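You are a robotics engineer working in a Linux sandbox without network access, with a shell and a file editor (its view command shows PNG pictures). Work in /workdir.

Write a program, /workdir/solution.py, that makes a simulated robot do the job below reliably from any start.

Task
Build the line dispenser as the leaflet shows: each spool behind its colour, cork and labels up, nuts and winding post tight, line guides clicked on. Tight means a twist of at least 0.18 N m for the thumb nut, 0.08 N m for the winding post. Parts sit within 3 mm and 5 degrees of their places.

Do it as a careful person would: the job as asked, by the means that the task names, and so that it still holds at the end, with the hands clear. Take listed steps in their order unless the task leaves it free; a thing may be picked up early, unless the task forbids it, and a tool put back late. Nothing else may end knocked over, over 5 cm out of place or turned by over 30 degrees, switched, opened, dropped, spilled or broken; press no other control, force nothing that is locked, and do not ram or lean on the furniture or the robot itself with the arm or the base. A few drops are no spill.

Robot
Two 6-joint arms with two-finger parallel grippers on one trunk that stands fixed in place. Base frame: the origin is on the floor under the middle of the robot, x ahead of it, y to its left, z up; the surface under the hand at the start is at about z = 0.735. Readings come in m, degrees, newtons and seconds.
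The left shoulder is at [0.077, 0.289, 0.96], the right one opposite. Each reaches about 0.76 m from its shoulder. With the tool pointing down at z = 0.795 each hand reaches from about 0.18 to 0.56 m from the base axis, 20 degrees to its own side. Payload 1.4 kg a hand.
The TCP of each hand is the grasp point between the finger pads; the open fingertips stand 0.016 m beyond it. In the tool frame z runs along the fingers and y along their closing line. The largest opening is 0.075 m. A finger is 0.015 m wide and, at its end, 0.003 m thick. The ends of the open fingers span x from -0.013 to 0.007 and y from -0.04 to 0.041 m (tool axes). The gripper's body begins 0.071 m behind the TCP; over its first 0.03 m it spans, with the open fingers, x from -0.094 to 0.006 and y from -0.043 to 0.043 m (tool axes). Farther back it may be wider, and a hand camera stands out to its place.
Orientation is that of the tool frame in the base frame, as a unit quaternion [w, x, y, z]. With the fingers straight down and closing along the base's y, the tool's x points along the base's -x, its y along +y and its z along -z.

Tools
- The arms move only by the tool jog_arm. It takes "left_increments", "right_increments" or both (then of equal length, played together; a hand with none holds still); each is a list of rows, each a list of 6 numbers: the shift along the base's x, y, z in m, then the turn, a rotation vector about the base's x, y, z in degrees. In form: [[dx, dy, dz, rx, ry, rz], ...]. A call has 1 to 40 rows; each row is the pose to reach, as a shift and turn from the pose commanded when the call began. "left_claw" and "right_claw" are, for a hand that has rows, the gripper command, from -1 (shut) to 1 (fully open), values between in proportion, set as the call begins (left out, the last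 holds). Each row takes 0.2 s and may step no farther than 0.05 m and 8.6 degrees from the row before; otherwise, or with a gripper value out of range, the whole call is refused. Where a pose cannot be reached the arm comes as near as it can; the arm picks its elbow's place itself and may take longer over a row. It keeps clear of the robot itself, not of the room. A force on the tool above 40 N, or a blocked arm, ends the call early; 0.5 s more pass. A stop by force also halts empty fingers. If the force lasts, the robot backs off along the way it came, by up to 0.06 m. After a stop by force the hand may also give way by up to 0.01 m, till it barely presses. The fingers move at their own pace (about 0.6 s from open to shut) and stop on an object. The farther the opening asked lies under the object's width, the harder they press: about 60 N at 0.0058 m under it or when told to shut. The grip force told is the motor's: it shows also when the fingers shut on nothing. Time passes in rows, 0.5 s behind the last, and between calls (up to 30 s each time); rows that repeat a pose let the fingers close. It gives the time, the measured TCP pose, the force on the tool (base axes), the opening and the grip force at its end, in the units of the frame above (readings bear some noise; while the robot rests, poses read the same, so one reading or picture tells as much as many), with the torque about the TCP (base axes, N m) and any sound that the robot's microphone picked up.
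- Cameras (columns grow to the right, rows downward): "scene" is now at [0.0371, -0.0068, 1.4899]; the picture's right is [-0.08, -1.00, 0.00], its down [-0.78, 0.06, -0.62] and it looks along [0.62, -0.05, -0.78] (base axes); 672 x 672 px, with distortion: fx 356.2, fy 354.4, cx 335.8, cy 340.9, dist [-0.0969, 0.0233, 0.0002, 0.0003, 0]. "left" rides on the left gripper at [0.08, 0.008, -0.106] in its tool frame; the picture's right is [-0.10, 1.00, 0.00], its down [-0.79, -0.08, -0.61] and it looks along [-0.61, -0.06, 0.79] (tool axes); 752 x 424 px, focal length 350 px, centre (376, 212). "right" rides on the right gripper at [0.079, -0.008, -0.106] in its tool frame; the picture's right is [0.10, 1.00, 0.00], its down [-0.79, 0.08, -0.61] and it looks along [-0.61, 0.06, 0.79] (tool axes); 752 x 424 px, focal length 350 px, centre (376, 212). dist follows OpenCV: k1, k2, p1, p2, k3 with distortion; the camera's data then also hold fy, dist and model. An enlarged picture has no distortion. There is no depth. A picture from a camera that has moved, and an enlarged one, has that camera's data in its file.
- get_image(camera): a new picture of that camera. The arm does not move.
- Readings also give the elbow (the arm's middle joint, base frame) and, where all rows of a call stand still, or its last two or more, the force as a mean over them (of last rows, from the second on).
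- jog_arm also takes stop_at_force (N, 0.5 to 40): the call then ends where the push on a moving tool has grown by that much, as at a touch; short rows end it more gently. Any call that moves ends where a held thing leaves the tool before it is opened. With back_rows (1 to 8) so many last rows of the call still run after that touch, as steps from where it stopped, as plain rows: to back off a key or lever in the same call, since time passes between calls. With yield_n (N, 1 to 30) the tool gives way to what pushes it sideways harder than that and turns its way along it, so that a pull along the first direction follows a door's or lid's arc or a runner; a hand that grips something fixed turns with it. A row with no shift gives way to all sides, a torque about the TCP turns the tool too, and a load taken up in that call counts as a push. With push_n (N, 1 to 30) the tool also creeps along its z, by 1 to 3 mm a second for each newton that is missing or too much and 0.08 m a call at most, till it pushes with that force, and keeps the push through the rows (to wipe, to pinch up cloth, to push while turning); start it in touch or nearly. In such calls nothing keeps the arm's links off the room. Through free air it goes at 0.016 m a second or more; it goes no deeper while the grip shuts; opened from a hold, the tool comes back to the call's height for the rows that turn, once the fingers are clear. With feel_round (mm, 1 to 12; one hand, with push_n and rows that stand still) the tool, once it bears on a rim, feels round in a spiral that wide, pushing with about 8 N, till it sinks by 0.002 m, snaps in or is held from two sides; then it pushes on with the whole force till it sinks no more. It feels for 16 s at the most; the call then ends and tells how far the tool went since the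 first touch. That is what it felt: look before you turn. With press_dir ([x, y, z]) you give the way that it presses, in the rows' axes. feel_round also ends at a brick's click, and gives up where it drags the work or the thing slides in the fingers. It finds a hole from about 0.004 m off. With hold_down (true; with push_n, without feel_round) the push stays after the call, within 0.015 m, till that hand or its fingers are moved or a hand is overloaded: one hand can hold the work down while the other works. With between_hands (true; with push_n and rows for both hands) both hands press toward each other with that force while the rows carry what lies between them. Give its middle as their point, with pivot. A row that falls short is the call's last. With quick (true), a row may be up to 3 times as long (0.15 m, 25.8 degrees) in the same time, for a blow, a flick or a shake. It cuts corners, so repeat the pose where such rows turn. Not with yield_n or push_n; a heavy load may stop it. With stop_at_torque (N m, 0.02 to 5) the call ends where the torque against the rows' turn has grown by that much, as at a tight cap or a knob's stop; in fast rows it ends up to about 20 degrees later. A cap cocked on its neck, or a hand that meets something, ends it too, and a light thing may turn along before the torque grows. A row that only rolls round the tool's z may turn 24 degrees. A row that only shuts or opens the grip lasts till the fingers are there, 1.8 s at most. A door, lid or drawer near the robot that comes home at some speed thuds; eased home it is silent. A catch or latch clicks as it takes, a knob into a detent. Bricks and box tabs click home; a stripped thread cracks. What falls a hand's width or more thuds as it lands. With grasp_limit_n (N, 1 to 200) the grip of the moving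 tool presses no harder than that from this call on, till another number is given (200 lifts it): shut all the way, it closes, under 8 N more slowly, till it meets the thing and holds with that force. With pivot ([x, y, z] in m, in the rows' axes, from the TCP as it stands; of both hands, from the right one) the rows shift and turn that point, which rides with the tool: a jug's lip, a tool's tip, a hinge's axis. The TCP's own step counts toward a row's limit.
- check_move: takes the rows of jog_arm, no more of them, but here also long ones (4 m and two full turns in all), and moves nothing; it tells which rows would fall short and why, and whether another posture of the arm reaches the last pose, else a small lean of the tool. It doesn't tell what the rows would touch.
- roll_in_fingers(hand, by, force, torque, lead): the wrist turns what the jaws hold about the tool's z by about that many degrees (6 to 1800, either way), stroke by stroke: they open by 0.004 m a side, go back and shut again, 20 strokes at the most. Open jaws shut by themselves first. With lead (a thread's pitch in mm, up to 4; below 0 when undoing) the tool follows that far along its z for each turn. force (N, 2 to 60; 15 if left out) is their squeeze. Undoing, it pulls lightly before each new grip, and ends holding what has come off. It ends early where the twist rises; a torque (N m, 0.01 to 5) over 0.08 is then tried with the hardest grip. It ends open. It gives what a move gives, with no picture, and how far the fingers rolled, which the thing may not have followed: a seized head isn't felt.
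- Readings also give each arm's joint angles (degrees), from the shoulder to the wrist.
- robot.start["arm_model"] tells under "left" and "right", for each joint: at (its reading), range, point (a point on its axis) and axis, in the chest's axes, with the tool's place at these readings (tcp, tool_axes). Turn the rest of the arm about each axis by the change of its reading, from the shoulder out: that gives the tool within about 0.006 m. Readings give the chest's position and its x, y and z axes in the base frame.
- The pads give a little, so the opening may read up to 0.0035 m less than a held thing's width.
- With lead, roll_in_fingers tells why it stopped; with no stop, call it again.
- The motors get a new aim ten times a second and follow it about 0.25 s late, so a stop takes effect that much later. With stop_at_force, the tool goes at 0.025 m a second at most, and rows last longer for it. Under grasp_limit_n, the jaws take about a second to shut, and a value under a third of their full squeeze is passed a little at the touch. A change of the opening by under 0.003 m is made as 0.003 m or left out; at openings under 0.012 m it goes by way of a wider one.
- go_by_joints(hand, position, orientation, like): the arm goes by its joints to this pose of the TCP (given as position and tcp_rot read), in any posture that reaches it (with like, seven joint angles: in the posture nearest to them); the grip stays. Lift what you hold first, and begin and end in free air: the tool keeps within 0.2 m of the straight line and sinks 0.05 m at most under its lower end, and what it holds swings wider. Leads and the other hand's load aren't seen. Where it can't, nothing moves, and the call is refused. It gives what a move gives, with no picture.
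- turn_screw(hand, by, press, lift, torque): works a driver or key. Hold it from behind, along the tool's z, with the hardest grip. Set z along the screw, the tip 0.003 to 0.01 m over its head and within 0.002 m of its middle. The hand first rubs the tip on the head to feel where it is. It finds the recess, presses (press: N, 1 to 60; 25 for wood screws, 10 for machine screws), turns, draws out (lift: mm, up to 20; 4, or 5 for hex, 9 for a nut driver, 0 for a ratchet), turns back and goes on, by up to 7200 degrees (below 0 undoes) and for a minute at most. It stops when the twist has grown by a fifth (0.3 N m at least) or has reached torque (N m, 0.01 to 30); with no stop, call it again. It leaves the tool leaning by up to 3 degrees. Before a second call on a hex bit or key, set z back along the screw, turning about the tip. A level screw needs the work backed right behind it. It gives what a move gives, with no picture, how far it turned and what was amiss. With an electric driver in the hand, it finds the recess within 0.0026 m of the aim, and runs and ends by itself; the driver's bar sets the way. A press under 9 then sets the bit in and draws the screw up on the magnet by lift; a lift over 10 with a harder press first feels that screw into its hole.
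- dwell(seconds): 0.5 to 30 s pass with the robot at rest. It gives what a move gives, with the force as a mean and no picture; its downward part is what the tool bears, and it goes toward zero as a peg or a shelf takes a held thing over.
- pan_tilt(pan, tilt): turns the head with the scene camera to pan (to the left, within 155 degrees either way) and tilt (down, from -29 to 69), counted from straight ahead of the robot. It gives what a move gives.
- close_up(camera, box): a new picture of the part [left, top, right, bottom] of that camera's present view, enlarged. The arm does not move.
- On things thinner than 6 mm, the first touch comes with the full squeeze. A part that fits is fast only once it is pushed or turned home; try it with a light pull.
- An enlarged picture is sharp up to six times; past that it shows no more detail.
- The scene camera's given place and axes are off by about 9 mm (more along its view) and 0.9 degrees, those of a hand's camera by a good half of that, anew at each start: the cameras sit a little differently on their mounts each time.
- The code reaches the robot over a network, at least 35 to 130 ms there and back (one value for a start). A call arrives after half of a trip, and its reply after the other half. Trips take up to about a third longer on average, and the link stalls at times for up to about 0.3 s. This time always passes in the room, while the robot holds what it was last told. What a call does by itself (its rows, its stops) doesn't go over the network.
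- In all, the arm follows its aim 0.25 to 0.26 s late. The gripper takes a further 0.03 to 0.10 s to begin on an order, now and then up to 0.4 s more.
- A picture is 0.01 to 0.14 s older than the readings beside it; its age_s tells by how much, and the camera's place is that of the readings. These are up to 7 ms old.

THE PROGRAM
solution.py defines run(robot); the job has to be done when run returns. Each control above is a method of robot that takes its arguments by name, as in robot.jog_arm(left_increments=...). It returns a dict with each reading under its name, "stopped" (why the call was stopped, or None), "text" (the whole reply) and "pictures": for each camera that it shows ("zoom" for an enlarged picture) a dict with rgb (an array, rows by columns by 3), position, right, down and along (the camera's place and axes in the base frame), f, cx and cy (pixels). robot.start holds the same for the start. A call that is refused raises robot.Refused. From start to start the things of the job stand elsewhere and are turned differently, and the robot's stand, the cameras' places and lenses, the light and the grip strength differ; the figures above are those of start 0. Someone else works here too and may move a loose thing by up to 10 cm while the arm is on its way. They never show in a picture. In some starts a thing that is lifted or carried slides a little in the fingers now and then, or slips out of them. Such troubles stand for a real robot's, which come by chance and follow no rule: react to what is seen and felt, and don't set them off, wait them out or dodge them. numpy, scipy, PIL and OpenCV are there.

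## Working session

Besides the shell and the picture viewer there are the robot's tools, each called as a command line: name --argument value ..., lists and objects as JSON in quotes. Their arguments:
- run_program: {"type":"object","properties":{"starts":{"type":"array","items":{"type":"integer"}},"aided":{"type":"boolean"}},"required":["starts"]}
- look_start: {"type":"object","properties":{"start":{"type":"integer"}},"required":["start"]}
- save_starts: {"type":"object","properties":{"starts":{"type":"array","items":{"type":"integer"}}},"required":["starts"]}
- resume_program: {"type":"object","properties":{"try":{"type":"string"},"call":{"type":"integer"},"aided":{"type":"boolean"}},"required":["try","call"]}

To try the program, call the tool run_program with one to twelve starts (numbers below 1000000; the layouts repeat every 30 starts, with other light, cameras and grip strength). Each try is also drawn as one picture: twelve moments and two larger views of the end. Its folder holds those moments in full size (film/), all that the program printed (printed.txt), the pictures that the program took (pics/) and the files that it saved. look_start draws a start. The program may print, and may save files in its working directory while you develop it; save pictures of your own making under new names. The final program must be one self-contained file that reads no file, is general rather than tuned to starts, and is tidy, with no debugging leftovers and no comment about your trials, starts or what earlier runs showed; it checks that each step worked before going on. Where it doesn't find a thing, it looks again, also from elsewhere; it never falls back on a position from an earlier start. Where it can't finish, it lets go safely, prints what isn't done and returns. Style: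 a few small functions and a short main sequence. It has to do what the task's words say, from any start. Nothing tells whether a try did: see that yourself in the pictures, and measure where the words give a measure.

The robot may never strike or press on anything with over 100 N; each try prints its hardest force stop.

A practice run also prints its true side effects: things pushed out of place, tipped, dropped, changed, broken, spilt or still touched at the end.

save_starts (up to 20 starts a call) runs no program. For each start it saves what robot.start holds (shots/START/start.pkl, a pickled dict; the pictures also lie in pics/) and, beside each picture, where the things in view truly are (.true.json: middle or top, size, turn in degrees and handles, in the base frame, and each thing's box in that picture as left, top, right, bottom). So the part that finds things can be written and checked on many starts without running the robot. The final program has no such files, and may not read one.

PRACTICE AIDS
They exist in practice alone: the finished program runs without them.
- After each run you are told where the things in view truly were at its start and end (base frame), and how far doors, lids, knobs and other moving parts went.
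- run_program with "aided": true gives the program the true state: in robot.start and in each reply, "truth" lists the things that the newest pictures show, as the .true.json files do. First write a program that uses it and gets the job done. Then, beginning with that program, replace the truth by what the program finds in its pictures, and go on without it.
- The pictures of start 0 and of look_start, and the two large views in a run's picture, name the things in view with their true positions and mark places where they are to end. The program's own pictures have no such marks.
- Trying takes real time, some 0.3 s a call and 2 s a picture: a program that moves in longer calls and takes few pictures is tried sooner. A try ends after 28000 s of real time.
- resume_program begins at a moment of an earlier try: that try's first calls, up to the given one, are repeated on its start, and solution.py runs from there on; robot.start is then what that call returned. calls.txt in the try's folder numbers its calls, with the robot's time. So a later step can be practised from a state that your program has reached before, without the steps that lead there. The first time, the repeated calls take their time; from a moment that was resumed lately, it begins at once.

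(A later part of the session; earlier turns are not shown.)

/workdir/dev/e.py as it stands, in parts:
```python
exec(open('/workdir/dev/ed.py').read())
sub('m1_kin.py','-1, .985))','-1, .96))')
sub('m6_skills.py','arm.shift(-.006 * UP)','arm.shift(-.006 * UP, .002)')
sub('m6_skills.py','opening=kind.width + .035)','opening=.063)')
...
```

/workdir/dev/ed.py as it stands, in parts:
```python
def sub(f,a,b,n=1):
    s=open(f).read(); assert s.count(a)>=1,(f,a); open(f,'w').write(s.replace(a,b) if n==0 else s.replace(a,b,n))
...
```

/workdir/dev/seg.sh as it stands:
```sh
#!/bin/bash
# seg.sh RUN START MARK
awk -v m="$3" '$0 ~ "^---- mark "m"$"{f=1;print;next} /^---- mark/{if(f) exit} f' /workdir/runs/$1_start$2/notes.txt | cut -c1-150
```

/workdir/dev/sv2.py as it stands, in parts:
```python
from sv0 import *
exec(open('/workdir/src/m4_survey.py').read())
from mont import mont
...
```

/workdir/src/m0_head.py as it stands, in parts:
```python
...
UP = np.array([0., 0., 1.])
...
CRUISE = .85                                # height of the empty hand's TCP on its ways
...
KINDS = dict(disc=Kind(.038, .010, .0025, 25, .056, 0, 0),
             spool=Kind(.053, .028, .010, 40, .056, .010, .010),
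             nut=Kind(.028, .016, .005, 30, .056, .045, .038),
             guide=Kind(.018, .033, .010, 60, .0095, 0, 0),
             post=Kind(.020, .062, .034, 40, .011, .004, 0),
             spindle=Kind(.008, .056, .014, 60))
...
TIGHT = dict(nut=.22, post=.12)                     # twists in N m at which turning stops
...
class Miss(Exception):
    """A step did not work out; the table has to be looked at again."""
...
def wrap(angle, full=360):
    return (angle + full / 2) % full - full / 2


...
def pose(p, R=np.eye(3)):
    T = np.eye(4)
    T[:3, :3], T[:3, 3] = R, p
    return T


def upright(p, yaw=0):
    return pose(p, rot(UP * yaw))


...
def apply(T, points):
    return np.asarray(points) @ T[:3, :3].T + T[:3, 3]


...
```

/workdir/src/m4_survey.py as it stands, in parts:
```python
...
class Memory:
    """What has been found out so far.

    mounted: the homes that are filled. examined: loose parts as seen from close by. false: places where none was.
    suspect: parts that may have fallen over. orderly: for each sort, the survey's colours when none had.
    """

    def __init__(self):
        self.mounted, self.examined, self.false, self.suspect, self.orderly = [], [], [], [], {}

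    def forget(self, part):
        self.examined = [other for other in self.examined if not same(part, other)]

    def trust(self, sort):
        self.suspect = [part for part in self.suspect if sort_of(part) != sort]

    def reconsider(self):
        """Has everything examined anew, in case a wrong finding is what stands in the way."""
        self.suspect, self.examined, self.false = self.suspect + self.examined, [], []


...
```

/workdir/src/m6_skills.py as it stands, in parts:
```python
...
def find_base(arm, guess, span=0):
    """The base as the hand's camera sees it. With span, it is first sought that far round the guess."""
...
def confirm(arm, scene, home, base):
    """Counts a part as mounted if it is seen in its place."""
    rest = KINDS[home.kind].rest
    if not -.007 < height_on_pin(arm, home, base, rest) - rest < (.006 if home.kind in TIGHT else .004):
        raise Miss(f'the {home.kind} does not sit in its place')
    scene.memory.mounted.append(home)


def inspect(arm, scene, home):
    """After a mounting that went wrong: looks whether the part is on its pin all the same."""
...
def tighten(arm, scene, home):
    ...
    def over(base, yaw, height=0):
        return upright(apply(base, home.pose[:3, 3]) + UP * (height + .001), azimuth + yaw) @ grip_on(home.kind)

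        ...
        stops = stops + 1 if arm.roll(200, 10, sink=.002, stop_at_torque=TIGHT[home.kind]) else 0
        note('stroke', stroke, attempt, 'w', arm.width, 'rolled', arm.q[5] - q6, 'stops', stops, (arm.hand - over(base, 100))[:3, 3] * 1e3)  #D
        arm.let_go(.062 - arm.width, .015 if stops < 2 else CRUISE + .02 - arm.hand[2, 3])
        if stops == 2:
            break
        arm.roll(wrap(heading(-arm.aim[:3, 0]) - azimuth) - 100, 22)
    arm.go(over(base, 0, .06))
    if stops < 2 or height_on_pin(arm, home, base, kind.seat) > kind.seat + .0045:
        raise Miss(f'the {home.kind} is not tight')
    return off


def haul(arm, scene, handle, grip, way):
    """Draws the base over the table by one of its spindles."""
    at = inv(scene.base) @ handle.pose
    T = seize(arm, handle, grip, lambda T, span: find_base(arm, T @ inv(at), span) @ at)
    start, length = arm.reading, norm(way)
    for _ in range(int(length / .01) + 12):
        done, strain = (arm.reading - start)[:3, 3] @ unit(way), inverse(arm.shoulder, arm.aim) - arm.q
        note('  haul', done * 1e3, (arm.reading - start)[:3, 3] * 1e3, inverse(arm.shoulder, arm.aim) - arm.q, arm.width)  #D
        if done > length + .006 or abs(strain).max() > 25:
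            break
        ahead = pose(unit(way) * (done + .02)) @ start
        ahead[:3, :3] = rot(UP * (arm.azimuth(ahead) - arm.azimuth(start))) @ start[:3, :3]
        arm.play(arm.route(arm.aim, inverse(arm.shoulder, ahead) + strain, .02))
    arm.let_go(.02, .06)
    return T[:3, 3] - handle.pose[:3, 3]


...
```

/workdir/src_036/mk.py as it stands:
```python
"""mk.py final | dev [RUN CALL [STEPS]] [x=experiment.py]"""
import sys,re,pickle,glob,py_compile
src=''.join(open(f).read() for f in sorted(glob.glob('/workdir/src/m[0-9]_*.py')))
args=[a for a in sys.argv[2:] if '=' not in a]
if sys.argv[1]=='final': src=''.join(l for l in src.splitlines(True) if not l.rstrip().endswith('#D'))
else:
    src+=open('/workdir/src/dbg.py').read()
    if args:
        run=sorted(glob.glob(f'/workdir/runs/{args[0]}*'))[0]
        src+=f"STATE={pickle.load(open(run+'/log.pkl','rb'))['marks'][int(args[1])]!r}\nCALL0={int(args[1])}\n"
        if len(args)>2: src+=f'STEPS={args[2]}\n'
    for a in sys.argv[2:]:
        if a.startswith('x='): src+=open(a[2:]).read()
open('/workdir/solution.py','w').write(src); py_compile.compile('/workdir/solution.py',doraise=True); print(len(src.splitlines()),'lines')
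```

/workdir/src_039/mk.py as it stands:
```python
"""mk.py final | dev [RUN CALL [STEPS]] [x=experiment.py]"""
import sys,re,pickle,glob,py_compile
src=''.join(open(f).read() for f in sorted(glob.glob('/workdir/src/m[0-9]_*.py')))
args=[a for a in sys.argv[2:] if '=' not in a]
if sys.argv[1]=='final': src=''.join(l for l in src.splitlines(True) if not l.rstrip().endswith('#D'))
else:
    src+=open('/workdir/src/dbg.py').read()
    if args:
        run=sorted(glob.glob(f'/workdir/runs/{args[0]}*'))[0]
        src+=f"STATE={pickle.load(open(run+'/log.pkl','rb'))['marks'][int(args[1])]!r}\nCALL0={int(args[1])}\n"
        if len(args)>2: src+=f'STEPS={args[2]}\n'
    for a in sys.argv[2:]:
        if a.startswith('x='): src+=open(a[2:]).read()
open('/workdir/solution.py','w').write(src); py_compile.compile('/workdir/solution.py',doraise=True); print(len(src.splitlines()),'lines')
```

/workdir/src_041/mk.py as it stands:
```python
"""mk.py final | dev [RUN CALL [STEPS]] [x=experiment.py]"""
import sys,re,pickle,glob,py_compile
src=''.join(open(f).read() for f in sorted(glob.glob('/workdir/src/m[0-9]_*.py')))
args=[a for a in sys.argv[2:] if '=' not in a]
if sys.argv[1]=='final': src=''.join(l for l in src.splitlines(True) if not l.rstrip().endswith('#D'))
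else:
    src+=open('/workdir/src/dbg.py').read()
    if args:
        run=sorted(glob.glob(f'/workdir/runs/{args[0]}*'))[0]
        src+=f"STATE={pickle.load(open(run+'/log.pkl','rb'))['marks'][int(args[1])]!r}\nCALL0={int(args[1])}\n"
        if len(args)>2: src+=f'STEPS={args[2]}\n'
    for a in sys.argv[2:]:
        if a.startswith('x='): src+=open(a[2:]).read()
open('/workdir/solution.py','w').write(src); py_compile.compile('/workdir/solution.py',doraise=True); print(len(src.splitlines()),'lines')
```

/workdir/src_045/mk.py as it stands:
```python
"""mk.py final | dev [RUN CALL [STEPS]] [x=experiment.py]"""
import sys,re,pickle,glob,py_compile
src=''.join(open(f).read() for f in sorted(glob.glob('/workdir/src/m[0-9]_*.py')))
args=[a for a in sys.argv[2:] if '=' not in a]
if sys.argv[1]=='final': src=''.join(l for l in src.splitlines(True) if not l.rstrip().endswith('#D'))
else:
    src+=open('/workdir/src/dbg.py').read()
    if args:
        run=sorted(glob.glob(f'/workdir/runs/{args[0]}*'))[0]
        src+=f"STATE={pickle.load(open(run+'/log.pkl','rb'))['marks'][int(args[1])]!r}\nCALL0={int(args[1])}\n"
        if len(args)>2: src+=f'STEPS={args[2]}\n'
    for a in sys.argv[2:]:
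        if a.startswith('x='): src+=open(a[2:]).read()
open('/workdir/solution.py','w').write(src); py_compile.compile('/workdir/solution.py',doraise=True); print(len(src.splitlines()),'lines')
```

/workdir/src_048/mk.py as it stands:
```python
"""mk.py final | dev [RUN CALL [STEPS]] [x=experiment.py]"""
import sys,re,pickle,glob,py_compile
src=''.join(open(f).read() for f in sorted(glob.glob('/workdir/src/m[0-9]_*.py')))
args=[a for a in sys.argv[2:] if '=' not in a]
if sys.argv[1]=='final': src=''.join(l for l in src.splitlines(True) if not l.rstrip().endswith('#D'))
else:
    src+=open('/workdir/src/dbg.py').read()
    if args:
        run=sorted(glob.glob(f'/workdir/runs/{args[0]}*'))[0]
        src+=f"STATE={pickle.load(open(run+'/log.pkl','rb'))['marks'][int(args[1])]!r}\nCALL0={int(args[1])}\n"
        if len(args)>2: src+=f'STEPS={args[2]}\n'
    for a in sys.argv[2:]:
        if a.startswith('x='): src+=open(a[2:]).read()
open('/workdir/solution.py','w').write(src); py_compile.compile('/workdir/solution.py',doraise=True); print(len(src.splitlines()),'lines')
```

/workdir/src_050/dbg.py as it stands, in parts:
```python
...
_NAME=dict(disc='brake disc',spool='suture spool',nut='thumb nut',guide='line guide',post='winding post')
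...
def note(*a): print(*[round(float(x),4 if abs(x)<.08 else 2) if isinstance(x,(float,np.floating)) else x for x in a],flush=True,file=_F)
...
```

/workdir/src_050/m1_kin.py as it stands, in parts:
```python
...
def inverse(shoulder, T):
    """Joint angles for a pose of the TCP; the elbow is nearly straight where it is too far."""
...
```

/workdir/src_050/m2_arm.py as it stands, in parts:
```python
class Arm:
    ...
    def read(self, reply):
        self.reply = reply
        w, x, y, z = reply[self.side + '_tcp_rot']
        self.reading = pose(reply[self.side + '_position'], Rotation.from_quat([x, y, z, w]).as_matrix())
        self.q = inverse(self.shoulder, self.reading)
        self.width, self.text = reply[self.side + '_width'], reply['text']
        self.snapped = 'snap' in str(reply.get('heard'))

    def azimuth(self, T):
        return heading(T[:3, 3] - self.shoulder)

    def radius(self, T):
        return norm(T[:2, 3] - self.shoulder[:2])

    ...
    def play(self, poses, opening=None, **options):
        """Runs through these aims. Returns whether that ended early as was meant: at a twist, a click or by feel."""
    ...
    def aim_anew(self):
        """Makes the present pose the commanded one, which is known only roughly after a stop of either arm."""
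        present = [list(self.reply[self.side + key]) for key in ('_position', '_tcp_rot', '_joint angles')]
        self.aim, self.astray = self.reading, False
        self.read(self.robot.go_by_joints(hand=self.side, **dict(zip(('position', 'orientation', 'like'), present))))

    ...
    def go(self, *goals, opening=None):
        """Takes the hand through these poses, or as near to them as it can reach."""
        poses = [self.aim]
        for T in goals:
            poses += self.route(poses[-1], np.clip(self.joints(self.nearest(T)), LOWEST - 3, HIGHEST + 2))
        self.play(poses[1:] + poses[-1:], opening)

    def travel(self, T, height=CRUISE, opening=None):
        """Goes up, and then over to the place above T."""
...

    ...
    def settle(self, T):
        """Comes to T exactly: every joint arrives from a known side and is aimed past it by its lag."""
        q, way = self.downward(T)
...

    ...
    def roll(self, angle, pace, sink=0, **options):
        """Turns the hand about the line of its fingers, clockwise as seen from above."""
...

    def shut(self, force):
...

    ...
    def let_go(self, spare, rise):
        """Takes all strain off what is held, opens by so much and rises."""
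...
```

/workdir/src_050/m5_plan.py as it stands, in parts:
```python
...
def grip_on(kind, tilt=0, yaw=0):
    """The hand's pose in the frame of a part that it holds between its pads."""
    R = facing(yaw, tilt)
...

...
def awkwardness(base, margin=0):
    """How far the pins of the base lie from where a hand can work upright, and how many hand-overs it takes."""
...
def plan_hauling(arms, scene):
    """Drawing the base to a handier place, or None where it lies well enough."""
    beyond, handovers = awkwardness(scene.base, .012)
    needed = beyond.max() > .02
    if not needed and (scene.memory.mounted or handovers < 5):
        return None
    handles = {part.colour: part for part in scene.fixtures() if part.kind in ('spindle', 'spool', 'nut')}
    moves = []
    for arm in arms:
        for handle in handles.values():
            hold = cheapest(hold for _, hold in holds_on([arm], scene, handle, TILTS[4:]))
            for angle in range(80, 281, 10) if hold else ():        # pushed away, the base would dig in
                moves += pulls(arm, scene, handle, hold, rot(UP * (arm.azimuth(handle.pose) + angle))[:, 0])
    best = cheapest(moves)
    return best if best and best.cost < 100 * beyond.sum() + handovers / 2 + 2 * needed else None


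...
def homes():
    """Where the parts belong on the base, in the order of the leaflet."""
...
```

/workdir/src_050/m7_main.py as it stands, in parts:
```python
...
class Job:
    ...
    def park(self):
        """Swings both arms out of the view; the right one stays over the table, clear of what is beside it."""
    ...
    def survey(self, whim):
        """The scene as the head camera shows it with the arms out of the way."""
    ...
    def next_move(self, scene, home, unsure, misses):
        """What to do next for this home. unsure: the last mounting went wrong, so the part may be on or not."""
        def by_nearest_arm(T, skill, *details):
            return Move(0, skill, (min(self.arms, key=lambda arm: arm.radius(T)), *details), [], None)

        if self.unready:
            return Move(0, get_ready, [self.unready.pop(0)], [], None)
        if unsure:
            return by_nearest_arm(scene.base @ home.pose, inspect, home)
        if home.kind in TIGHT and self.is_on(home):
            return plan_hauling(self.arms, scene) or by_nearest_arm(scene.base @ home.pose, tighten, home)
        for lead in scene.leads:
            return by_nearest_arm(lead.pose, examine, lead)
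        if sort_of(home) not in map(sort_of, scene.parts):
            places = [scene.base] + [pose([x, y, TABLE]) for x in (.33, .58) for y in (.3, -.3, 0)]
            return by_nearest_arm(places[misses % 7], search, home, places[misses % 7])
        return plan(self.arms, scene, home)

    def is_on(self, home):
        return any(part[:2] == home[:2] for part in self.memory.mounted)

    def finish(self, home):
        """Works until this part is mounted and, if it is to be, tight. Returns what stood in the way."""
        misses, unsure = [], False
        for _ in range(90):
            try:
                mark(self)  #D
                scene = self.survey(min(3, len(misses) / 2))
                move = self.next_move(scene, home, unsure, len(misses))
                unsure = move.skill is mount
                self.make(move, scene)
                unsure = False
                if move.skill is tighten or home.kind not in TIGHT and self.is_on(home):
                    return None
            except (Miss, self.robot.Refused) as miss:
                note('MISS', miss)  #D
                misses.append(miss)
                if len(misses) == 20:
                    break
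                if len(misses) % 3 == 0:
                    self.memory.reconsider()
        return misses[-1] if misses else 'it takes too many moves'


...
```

```bash
cd /workdir; cat > dev/drift.py <<'E'
import glob,re,numpy as np
np.set_printoptions(precision=1,suppress=True,linewidth=200)
for d in sorted(glob.glob('/workdir/runs/05[45]*')):
    out=[];last=None
    for l in open(d+'/notes.txt'):
        if l.startswith('SCENE'):
            m=re.match(r'SCENE \S+ \[\s*(\S+)\s+(\S+)\s*\] (\S+) .* offset \[\s*(\S+)\s+(\S+)',l); v=np.array(list(map(float,m.groups()))); p=np.r_[v[:2]-v[3:5],v[2]]
            if last is not None and mv in('tighten','mount') : 
                dd=p-last
                if np.hypot(*dd[:2])>7 or abs(dd[2])>4: out.append(f'{mv[0]}{kind[0]}:{np.hypot(*dd[:2]):.0f}/{dd[2]:.0f}')
            last=p; mv=None
        if l.startswith('MOVE'): w=l.split(); mv=w[1]; kind=(w+['x'])[3]
    print(d[-8:],' '.join(out))
E
python dev/drift.py; dev/seg.sh 055 475 $(awk '/^---- mark/{m=$3} /^MOVE tighten/{print m; exit}' runs/055_start475/notes.txt)
```

```text
start453 
start454 
start455 
start456 
start457 
start458 
start459 
start460 
start461 
start462 
start463 
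start464 
start465 
start466 
start467 
start468 
start469 
start470 
start471 
start472 
start473 
start474 
start475 
start476 
---- mark 546
SCENE -0.54 [336. -15.] -64.0 6 of 6 offset [16.23  8.58 -0.  ] t=889.1 call=549 pics=159
MOVE tighten left nut blue [-92.  28.] 0
base 193 [338.21  -7.94] -64.02 lean [ 0.98 -4.21] sag 1.48
base 63 [336.3   -9.17] -64.57 lean [ 0.77 -4.47] sag 2.64
stroke 0 0 w 0.0269 rolled 182.47 stops 0 [ 1.12  2.11 -2.07]
stroke 1 0 w 0.0272 rolled 182.88 stops 0 [ 1.4   2.63 -2.65]
stroke 2 0 w 0.0267 rolled 183.61 stops 0 [ 1.6   2.23 -1.61]
stroke 3 0 w 0.0272 rolled 182.39 stops 0 [ 1.5   2.23 -2.47]
base 70 [337.19  -9.49] -64.32 lean [ 0.45 -4.82] sag 2.58
stroke 4 0 w 0.0266 rolled 183.81 stops 0 [ 1.24  2.79 -0.89]
stroke 5 0 w 0.0269 rolled 182.81 stops 0 [ 1.63  3.2  -1.67]
stroke 6 0 w 0.027 rolled 182.81 stops 0 [ 1.73  3.4  -2.56]
stroke 7 0 w 0.0266 rolled 182.66 stops 0 [ 1.33  3.   -1.75]
base 69 [337.29  -9.53] -64.15 lean [ 0.26 -5.08] sag 2.35
stroke 8 0 w 0.027 rolled 183.39 stops 0 [ 1.41  2.78 -3.88]
stroke 9 0 w 0.0266 rolled 182.78 stops 0 [ 1.4   3.09 -2.03]
stroke 10 0 w 0.0269 rolled 181.57 stops 0 [ 1.7   3.29 -3.61]
stroke 11 0 w 0.0267 rolled 12.44 stops 1 [ 0.67  0.79 -1.65]
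base 69 [337.44  -9.57] -64.08 lean [ 0.19 -5.21] sag 2.31
stroke 12 0 w 0.0267 rolled 16.98 stops 2 [ 0.91  0.77 -0.54]
base 203 [337.16  -9.77] -64.25 lean [ 0.55 -4.73] sag 1.2
nut score 0.83 80 moved [-0.34 -0.15 -0.54] [-0.74 -0.35 -0.  ]
sits [-0.01 -0.38 -0.54] 
```

```bash
cd /workdir/src; python - <<'E'
exec(open('/workdir/dev/ed.py').read())
sub('m4_survey.py','''    mounted: the homes that are filled. examined: loose parts as seen from close by. false: places where none was.
    suspect: parts that may have fallen over. orderly: for each sort, the survey's colours when none had.
    """

    def __init__(self):
        self.mounted, self.examined, self.false, self.suspect, self.orderly = [], [], [], [], {}
''','''    mounted: the homes that are filled. untight: those of them whose part has yet to be tightened.
    examined: loose parts as seen from close by. false: places where none was.
    suspect: parts that may have fallen over. orderly: for each sort, the survey's colours when none had.
    """

    def __init__(self):
        self.mounted, self.untight, self.examined, self.false, self.suspect, self.orderly = [], [], [], [], [], {}
''')
sub('m6_skills.py','''    scene.memory.mounted.append(home)
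''','''    scene.memory.mounted.append(home)
    if home.kind in TIGHT:
        scene.memory.untight.append(home)
''')
sub('m6_skills.py','''        raise Miss(f'the {home.kind} is not tight')
''','''        raise Miss(f'the {home.kind} is not tight')
    scene.memory.untight = [part for part in scene.memory.untight if part[:2] != home[:2]]
''')
sub('m6_skills.py','''    """Draws the base over the table by one of its spindles."""
    at = inv(scene.base) @ handle.pose
''','''    """Draws the base over the table by one of its spindles, or by what is on it."""
    at = inv(scene.base) @ handle.pose
    if handle.kind == 'nut':                # the base may turn under it
        scene.memory.untight.append(handle._replace(pose=at))
''')
sub('m7_main.py','''        if home.kind in TIGHT and self.is_on(home):
            return plan_hauling(self.arms, scene) or by_nearest_arm(scene.base @ home.pose, tighten, home)
''','''        for part in self.memory.untight:
            return plan_hauling(self.arms, scene) or by_nearest_arm(scene.base @ part.pose, tighten, part)
''')
sub('m7_main.py','''    def is_on(self, home):
        return any(part[:2] == home[:2] for part in self.memory.mounted)

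''','')
sub('m7_main.py','''                if move.skill is tighten or home.kind not in TIGHT and self.is_on(home):
''','''                if home[:2] in [part[:2] for part in self.memory.mounted] and not self.memory.untight:
''')
sub('m5_plan.py','''    """Drawing the base to a handier place, or None where it lies well enough."""
    beyond, handovers = awkwardness(scene.base, .012)
    needed = beyond.max() > .02
''','''    """Drawing the base to a handier place, or None where it lies well enough; once built on, it is rather left."""
    beyond, handovers = awkwardness(scene.base, .012)
    needed = beyond.max() > (.032 if scene.memory.mounted and scene.whim < 1 else .02)
''')
E
grep -n "untight" *.py | cut -c1-160; python mk.py dev 055_start475 987 1
```

```text
m4_survey.py:109:    mounted: the homes that are filled. untight: those of them whose part has yet to be tightened.
m4_survey.py:115:        self.mounted, self.untight, self.examined, self.false, self.suspect, self.orderly = [], [], [], [], [], {}
m6_skills.py:350:        scene.memory.untight.append(home)
m6_skills.py:412:    scene.memory.untight = [part for part in scene.memory.untight if part[:2] != home[:2]]
m6_skills.py:420:        scene.memory.untight.append(handle._replace(pose=at))
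m7_main.py:61:        for part in self.memory.untight:
m7_main.py:81:                if home[:2] in [part[:2] for part in self.memory.mounted] and not self.memory.untight:
1885 lines
```

```bash
cd /workdir/src; cat > x7.py <<'E'

def twist_test(job, home):
    r=_R[0]; scene=job.survey(0); kind=KINDS[home.kind]; base=scene.base
    arm=min(job.arms,key=lambda a:a.radius(base@home.pose)); arm.aim_anew(); azimuth=arm.azimuth(base@home.pose)
    def over(base,yaw,height=0): return upright(apply(base,home.pose[:3,3])+UP*(height+.001),azimuth+yaw)@grip_on(home.kind)
    def rel():
        r.get_image(camera=arm.side)
        b=[t for t in r.truth if t['name']=='dispenser base'][0]
        ts=[t for t in r.truth if t['name']==_NAME[home.kind]]
        t=min(ts,key=lambda t:norm(np.array(t['centre'])-(base@home.pose)[:3,3]))
        return 'base',b['yaw'],'part-base',wrap(t['yaw']-b['yaw'])
    arm.travel(over(base,0),CRUISE+.02,opening=.063); base=find_base(arm,base,.035); arm.go(over(base,0,.04))
    for _ in range(2): arm.settle(over(base,0)); base=find_base(arm,base,.015)
    arm.settle(over(base,0)); arm.shut(kind.squeeze); q0=arm.q[5]
    note('TEST',home.kind,home.colour,arm.side,*rel())
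    for k in range(14):
        arm.roll(.75,1); arm.play([arm.aim]*3)
        lead=inverse(arm.shoulder,arm.aim)[5]-arm.q[5]
        note('   aim-q',lead,'motor Nm',lead*.1745,'q',arm.q[5]-q0,'read',arm.reply[arm.side+'_wrist_torque'][2],*rel())
        if lead*.1745>.6: break
    arm.let_go(.03,.06)

def experiment(job):
    job.memory.untight=[]
    for home in homes()[len(job.memory.mounted):]: job.finish(home)
    for home in homes():
        if home.kind in TIGHT: twist_test(job,home)
    job.park()
E
python mk.py dev 055_start475 987 x=x7.py
```

```text
1912 lines
```

resume_program --try "055_start475" --call 987 --aided true

```text
start 475: the program ran to its end; ended at 2215 s after 399 calls; force stops 0; side effects: none; picture: runs/058_start475/film.png
truly, at the start (base frame, m): dispenser base middle [0.492, 0.137, 0.769], turned -9.0 degrees; brake disc middle [0.384, 0.289, 0.74], turned 130.0 degrees; suture spool middle [0.556, 0.284, 0.749], turned -122.0 degrees; suture spool middle [0.728, 0.263, 0.749], turned -87.0 degrees; brake disc middle [0.407, 0.002, 0.74], turned -141.0 degrees; suture spool middle [0.514, 0.396, 0.749], turned -59.0 degrees; thumb nut middle [0.57, -0.174, 0.747], turned 20.0 degrees; line guide middle [0.485, -0.206, 0.755], turned -62.0 degrees; thumb nut middle [0.594, -0.24, 0.747], turned 20.0 degrees; line guide middle [0.503, -0.255, 0.755], turned -82.0 degrees; thumb nut middle [0.618, -0.306, 0.747], turned 20.0 degrees; line guide middle [0.521, -0.303, 0.755], turned -65.0 degrees; winding post middle [0.544, -0.349, 0.77], turned 20.0 degrees; fittings tray middle [0.549, -0.262, 0.74], turned -70.0 degrees
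truly, at the end (base frame, m): dispenser base middle [0.332, -0.021, 0.769], turned -65.0 degrees; suture spool middle [0.318, 0.075, 0.771], turned 109.0 degrees; suture spool middle [0.352, 0.002, 0.771], turned -110.0 degrees; suture spool middle [0.386, -0.07, 0.771], turned 153.0 degrees; thumb nut middle [0.318, 0.074, 0.793], turned 73.0 degrees; line guide middle [0.271, 0.052, 0.763], turned -65.0 degrees; thumb nut middle [0.352, 0.002, 0.793], turned 35.0 degrees; line guide middle [0.305, -0.02, 0.763], turned -65.0 degrees; thumb nut middle [0.386, -0.07, 0.793], turned 30.0 degrees; line guide middle [0.339, -0.093, 0.763], turned 115.0 degrees; winding post middle [0.351, -0.145, 0.778], turned -12.0 degrees
```

```bash
cd /workdir; grep -E "^MOVE|MISS|TEST|aim-q|stroke|!!" runs/058_start475/notes.txt | cut -c1-140
```

```text
MOVE mount right guide  [ 501. -255.] 95 tilt 0 guide yellow [-12.  -24.1] -180
  !! 1010 heard: snap
  !! 1010 stopped in row 1 (right hand): it sank and bears again, or is held from two sides; the commanded pose is now the measured one
MOVE mount right guide  [ 518.63 -303.63] 110 tilt 0 guide brown [ 68.  -24.1] 0
  !! 1040 heard: snap
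MOVE mount right post  [ 539. -349.] 59 tilt 0 post  [120.4 -36. ] 91
MOVE tighten right post  [120.4 -36. ] 91
stroke 0 1 w 0.0118 rolled 181.5 stops 0 [ 5.08  3.07 -3.96]
stroke 1 0 w 0.0118 rolled 181.31 stops 0 [ 5.08  3.08 -2.56]
stroke 2 0 w 0.0118 rolled 181.51 stops 0 [ 4.58  3.68 -3.36]
stroke 3 0 w 0.0117 rolled 181.35 stops 0 [ 5.18  3.18 -2.46]
stroke 4 0 w 0.0115 rolled 181.48 stops 0 [ 4.43  3.7  -2.61]
stroke 5 0 w 0.0117 rolled 88.79 stops 1 [-1.36  4.27 -2.88]
stroke 6 0 w 0.0117 rolled 7.73 stops 2 [ 1.04 -1.12 -0.5 ]
TEST nut blue left base -65.0 part-base 142.0
   aim-q 1.07 motor Nm 0.19 q 0.0 read 0.05 base -65.0 part-base 142.0
   aim-q 1.64 motor Nm 0.29 q 0.1 read 0.18 base -65.0 part-base 142.0
   aim-q 1.85 motor Nm 0.32 q 0.55 read 0.19 base -65.0 part-base 142.0
   aim-q 2.01 motor Nm 0.35 q 1.06 read 0.18 base -65.0 part-base 142.0
   aim-q 2.24 motor Nm 0.39 q 1.5 read 0.22 base -65.0 part-base 142.0
   aim-q 2.13 motor Nm 0.37 q 2.27 read 0.2 base -65.0 part-base 141.0
   aim-q 2.32 motor Nm 0.4 q 2.75 read 0.2 base -65.0 part-base 141.0
   aim-q 2.5 motor Nm 0.44 q 3.24 read 0.24 base -65.0 part-base 141.0
   aim-q 2.54 motor Nm 0.44 q 3.86 read 0.29 base -65.0 part-base 140.0
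   aim-q 2.7 motor Nm 0.47 q 4.37 read 0.31 base -65.0 part-base 140.0
   aim-q 2.67 motor Nm 0.47 q 5.07 read 0.29 base -65.0 part-base 139.0
   aim-q 2.57 motor Nm 0.45 q 5.84 read 0.31 base -65.0 part-base 139.0
   aim-q 2.64 motor Nm 0.46 q 6.44 read 0.31 base -65.0 part-base 138.0
   aim-q 2.76 motor Nm 0.48 q 6.98 read 0.34 base -65.0 part-base 138.0
TEST nut yellow left base -65.0 part-base 101.0
   aim-q 0.88 motor Nm 0.15 q 0.23 read 0.08 base -65.0 part-base 101.0
   aim-q 1.32 motor Nm 0.23 q 0.46 read 0.15 base -65.0 part-base 101.0
   aim-q 1.41 motor Nm 0.25 q 1.05 read 0.16 base -65.0 part-base 101.0
   aim-q 1.36 motor Nm 0.24 q 1.79 read 0.13 base -65.0 part-base 101.0
   aim-q 1.16 motor Nm 0.2 q 2.67 read 0.14 base -65.0 part-base 101.0
   aim-q 1.12 motor Nm 0.2 q 3.39 read 0.1 base -65.0 part-base 101.0
   aim-q 1.01 motor Nm 0.18 q 4.18 read 0.07 base -65.0 part-base 101.0
   aim-q 1.25 motor Nm 0.22 q 4.61 read 0.03 base -65.0 part-base 101.0
   aim-q 1.22 motor Nm 0.21 q 5.32 read 0.09 base -65.0 part-base 101.0
   aim-q 1.23 motor Nm 0.21 q 6.0 read 0.12 base -65.0 part-base 101.0
   aim-q 1.52 motor Nm 0.27 q 6.39 read 0.15 base -65.0 part-base 101.0
   aim-q 2.0 motor Nm 0.35 q 6.59 read 0.17 base -65.0 part-base 101.0
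   aim-q 1.76 motor Nm 0.31 q 7.51 read 0.21 base -65.0 part-base 100.0
   aim-q 1.93 motor Nm 0.34 q 8.02 read 0.19 base -65.0 part-base 100.0
TEST nut brown right base -65.0 part-base 97.0
   aim-q 0.96 motor Nm 0.17 q 0.12 read 0.12 base -65.0 part-base 97.0
   aim-q 1.27 motor Nm 0.22 q 0.48 read 0.14 base -65.0 part-base 97.0
   aim-q 1.45 motor Nm 0.25 q 0.98 read 0.13 base -65.0 part-base 97.0
   aim-q 1.14 motor Nm 0.2 q 1.97 read 0.1 base -65.0 part-base 97.0
   aim-q 1.22 motor Nm 0.21 q 2.56 read 0.11 base -65.0 part-base 97.0
   aim-q 1.34 motor Nm 0.23 q 3.11 read 0.19 base -65.0 part-base 97.0
   aim-q 1.57 motor Nm 0.27 q 3.56 read 0.15 base -65.0 part-base 97.0
   aim-q 1.59 motor Nm 0.28 q 4.22 read 0.19 base -65.0 part-base 97.0
   aim-q 1.71 motor Nm 0.3 q 4.77 read 0.23 base -65.0 part-base 97.0
   aim-q 2.02 motor Nm 0.35 q 5.13 read 0.24 base -65.0 part-base 97.0
   aim-q 2.2 motor Nm 0.38 q 5.63 read 0.22 base -65.0 part-base 96.0
   aim-q 2.14 motor Nm 0.37 q 6.37 read 0.25 base -65.0 part-base 96.0
   aim-q 2.16 motor Nm 0.38 q 7.02 read 0.26 base -65.0 part-base 96.0
   aim-q 2.28 motor Nm 0.4 q 7.57 read 0.28 base -65.0 part-base 95.0
TEST post  right base -65.0 part-base 53.0
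   aim-q 0.86 motor Nm 0.15 q 0.26 read 0.07 base -65.0 part-base 53.0
   aim-q 1.15 motor Nm 0.2 q 0.63 read 0.1 base -65.0 part-base 53.0
   aim-q 1.57 motor Nm 0.27 q 0.87 read 0.09 base -65.0 part-base 53.0
   aim-q 1.79 motor Nm 0.31 q 1.32 read 0.14 base -65.0 part-base 53.0
   aim-q 1.37 motor Nm 0.24 q 2.39 read 0.13 base -65.0 part-base 53.0
   aim-q 1.57 motor Nm 0.27 q 2.85 read 0.16 base -65.0 part-base 53.0
   aim-q 1.5 motor Nm 0.26 q 3.58 read 0.15 base -65.0 part-base 53.0
   aim-q 1.76 motor Nm 0.31 q 3.99 read 0.12 base -65.0 part-base 53.0
   aim-q 1.6 motor Nm 0.28 q 4.81 read 0.09 base -65.0 part-base 53.0
   aim-q 1.51 motor Nm 0.26 q 5.55 read 0.14 base -65.0 part-base 53.0
   aim-q 1.77 motor Nm 0.31 q 5.95 read 0.21 base -65.0 part-base 53.0
   aim-q 1.61 motor Nm 0.28 q 6.78 read 0.18 base -65.0 part-base 53.0
   aim-q 1.64 motor Nm 0.29 q 7.41 read 0.18 base -65.0 part-base 53.0
   aim-q 1.67 motor Nm 0.29 q 8.04 read 0.17 base -65.0 part-base 53.0
```

```bash
cd /workdir/src; ls -la; cat m0_head.py; wc -l m*.py
```

```text
total 160
drwxr-xr-x  2 agent agent  4096 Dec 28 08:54 .
drwxr-xr-x 18 agent agent  4096 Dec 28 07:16 ..
-rw-r--r--  1 agent agent  4187 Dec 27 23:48 dbg.py
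-rw-r--r--  1 agent agent  5849 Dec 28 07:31 m0_head.py
-rw-r--r--  1 agent agent  2091 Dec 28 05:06 m1_kin.py
-rw-r--r--  1 agent agent 10012 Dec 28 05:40 m2_arm.py
-rw-r--r--  1 agent agent 16539 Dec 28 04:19 m3_vision.py
-rw-r--r--  1 agent agent 12204 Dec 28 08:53 m4_survey.py
-rw-r--r--  1 agent agent 18089 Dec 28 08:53 m5_plan.py
-rw-r--r--  1 agent agent 22278 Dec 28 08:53 m6_skills.py
-rw-r--r--  1 agent agent  4988 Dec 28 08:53 m7_main.py
-rw-r--r--  1 agent agent   839 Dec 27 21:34 mk.py
-rw-r--r--  1 agent agent  1641 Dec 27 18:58 x1.py
-rw-r--r--  1 agent agent  2055 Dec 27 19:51 x2.py
-rw-r--r--  1 agent agent  2068 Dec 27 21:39 x3.py
-rw-r--r--  1 agent agent  3120 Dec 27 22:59 x4.py
-rw-r--r--  1 agent agent   738 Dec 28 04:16 x5.py
-rw-r--r--  1 agent agent   566 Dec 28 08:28 x6.py
-rw-r--r--  1 agent agent  1489 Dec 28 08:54 x7.py
-rw-r--r--  1 agent agent   507 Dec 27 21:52 xdrop.py
"""Builds the line dispenser with two soft arms.

The head camera surveys the table before every step. The base is first drawn to where
the hands can stand upright over its pins, and parts that lie too far are fetched nearer.
Each part is then guided onto its pin by the hand's own camera, in the leaflet's order.
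Lengths are in m, angles in degrees; a pose is a 4 x 4 matrix in the base frame.
"""
from collections import Counter, namedtuple
from contextlib import suppress
from functools import cached_property, lru_cache
from itertools import product

import cv2
import numpy as np
from numpy.linalg import inv, norm
from scipy.ndimage import distance_transform_edt, maximum_filter1d
from scipy.optimize import least_squares
from scipy.spatial import KDTree
from scipy.spatial.transform import Rotation

UP = np.array([0., 0., 1.])
TABLE, BASE_TOP = .735, .747                # heights of the table and of the top of the base
CRUISE = .85                                # height of the empty hand's TCP on its ways
TRUNK = .17                                 # x in front of which the hands have to stay

# The base in its own frame: origin in the middle of its top, labels toward -y.
BASE_HALF = np.array([.14, .065])
SLOTS = dict(blue=-.092, yellow=-.012, brown=.068)
LABEL_HALF, LABEL_Y = .028, (-.0497, -.03685)
SPINDLE_Y, PEG_Y, STUD = .028, -.0241, (.1204, -.036)

# width, height: size. hold: how far over its foot the fingertips end. squeeze: grip in N.
# Heights over the base: of the top of its pin, of its foot when put on (rest) and when home (seat).
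Kind = namedtuple('Kind', 'width height hold squeeze pin rest seat', defaults=(0, 0, 0))
KINDS = dict(disc=Kind(.038, .010, .0025, 25, .056, 0, 0),
             spool=Kind(.053, .028, .010, 40, .056, .010, .010),
             nut=Kind(.028, .016, .005, 30, .056, .045, .038),
             guide=Kind(.018, .033, .010, 60, .0095, 0, 0),
             post=Kind(.020, .062, .034, 40, .011, .004, 0),
             spindle=Kind(.008, .056, .014, 60))
# Profiles of the parts in mm: radius and height, from the foot to the top.
PROFILES = dict(disc=[(5.3, 0), (19, 0), (19, 10), (5.3, 10)],
                spool=[(5.3, 0), (26.6, 0), (26.6, 2), (23.5, 2), (23.5, 26), (26.6, 26), (26.6, 28), (5.3, 28)],
                nut=[(5.2, 0), (7.8, 0), (7.8, 5.4), (14, 5.4), (14, 16), (5.2, 16)],
                post=[(10, 0), (10, 23), (6.8, 26), (5.5, 61)],
                guide=[(8, 0), (8, 22), (4, 32)])
# A way to lie fallen: the kind of part, how far it is tipped over and turned about its own axis,
# the point of that axis where it is gripped, as counted from its foot, and the height of this point.
Fall = namedtuple('Fall', 'kind tip twist middle level')
FALLS = {}
FACED = 'disc', 'spool', 'nut'                      # flat parts, which can lie on either face
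ROUND = {*FACED, 'post', 'spindle'}
TIGHT = dict(nut=.22, post=.12)                     # twists in N m at which turning stops
Part = namedtuple('Part', 'kind colour pose')       # the pose is that of its foot


class Miss(Exception):
    """A step did not work out; the table has to be looked at again."""


# ---------------------------------------------------------------- geometry

def rot(v):
    return cv2.Rodrigues(np.radians(np.asarray(v, float)))[0]


def rvec(R):
    return Rotation.from_matrix(R).as_rotvec(degrees=True)


def unit(v):
    return v / norm(v, axis=-1, keepdims=True)


def wrap(angle, full=360):
    return (angle + full / 2) % full - full / 2


def heading(v):
    return np.degrees(np.arctan2(v[..., 1], v[..., 0]))


def pose(p, R=np.eye(3)):
    T = np.eye(4)
    T[:3, :3], T[:3, 3] = R, p
    return T


def upright(p, yaw=0):
    return pose(p, rot(UP * yaw))


def raised(T, height):
    return pose(UP * height) @ T


def apply(T, points):
    return np.asarray(points) @ T[:3, :3].T + T[:3, 3]


def facing(yaw, tilt=0):
    """Tool axes with the fingers down, their tips tilted toward the direction yaw."""
    return rot(UP * yaw) @ rot([0, 180 - tilt, 0])


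def fallen(kind, tip, twist=0):
    """The name of a way in which a part may lie, which serves as a kind of its own."""
    return f'{kind} tipped by {tip} degrees' + (' on its back' if twist else '') if tip else kind


def enter_falls():
    """Enters every way in which a part may lie into FALLS and KINDS."""
    for kind, middle in dict(disc=.005, spool=.022, nut=.0107, guide=.014, post=.034).items():
        radii, heights = np.transpose(PROFILES[kind]) / 1e3
        for tip in [*range(20, 170, 10), 180] if kind in FACED else range(20, 120, 10):
            grip = KINDS[kind].height - middle if kind == 'spool' and tip > 110 else middle     # by the upper flange
            across, along = radii * np.sin(np.radians(tip)), (heights - grip) * np.cos(np.radians(tip))
            level = np.max(across - along)
            for twist in (0, 90) if kind == 'guide' else (0,):
                name = fallen(kind, tip, twist)
                FALLS[name] = Fall(kind, tip, twist, grip, level)
                KINDS[name] = KINDS[kind]._replace(height=level + np.max(across + along), hold=max(.0025, level - .008))
    ROUND.update(fallen(kind, 180) for kind in FACED)


enter_falls()


def lie(kind):
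    """The pose of a part's foot, in a frame on the table whose x points the way that it has fallen."""
    if kind not in FALLS:
        return np.eye(4)
    fall = FALLS[kind]
    return pose(UP * fall.level, rot([0, fall.tip, 0])) @ upright(-UP * fall.middle, fall.twist)


def sort_of(part):
    """What a part or a home is, whichever way it lies; only spools go by colour."""
    kind = FALLS[part.kind].kind if part.kind in FALLS else part.kind
    return kind, part.colour if kind == 'spool' else ''


def grid(xs, ys, zs=(0,)):
    return np.stack(np.meshgrid(xs, ys, zs, indexing='ij'), -1).reshape(-1, 3)

  145 m0_head.py
   40 m1_kin.py
  201 m2_arm.py
  308 m3_vision.py
  227 m4_survey.py
  326 m5_plan.py
  467 m6_skills.py
  103 m7_main.py
   14 mk.py
 1831 total
```

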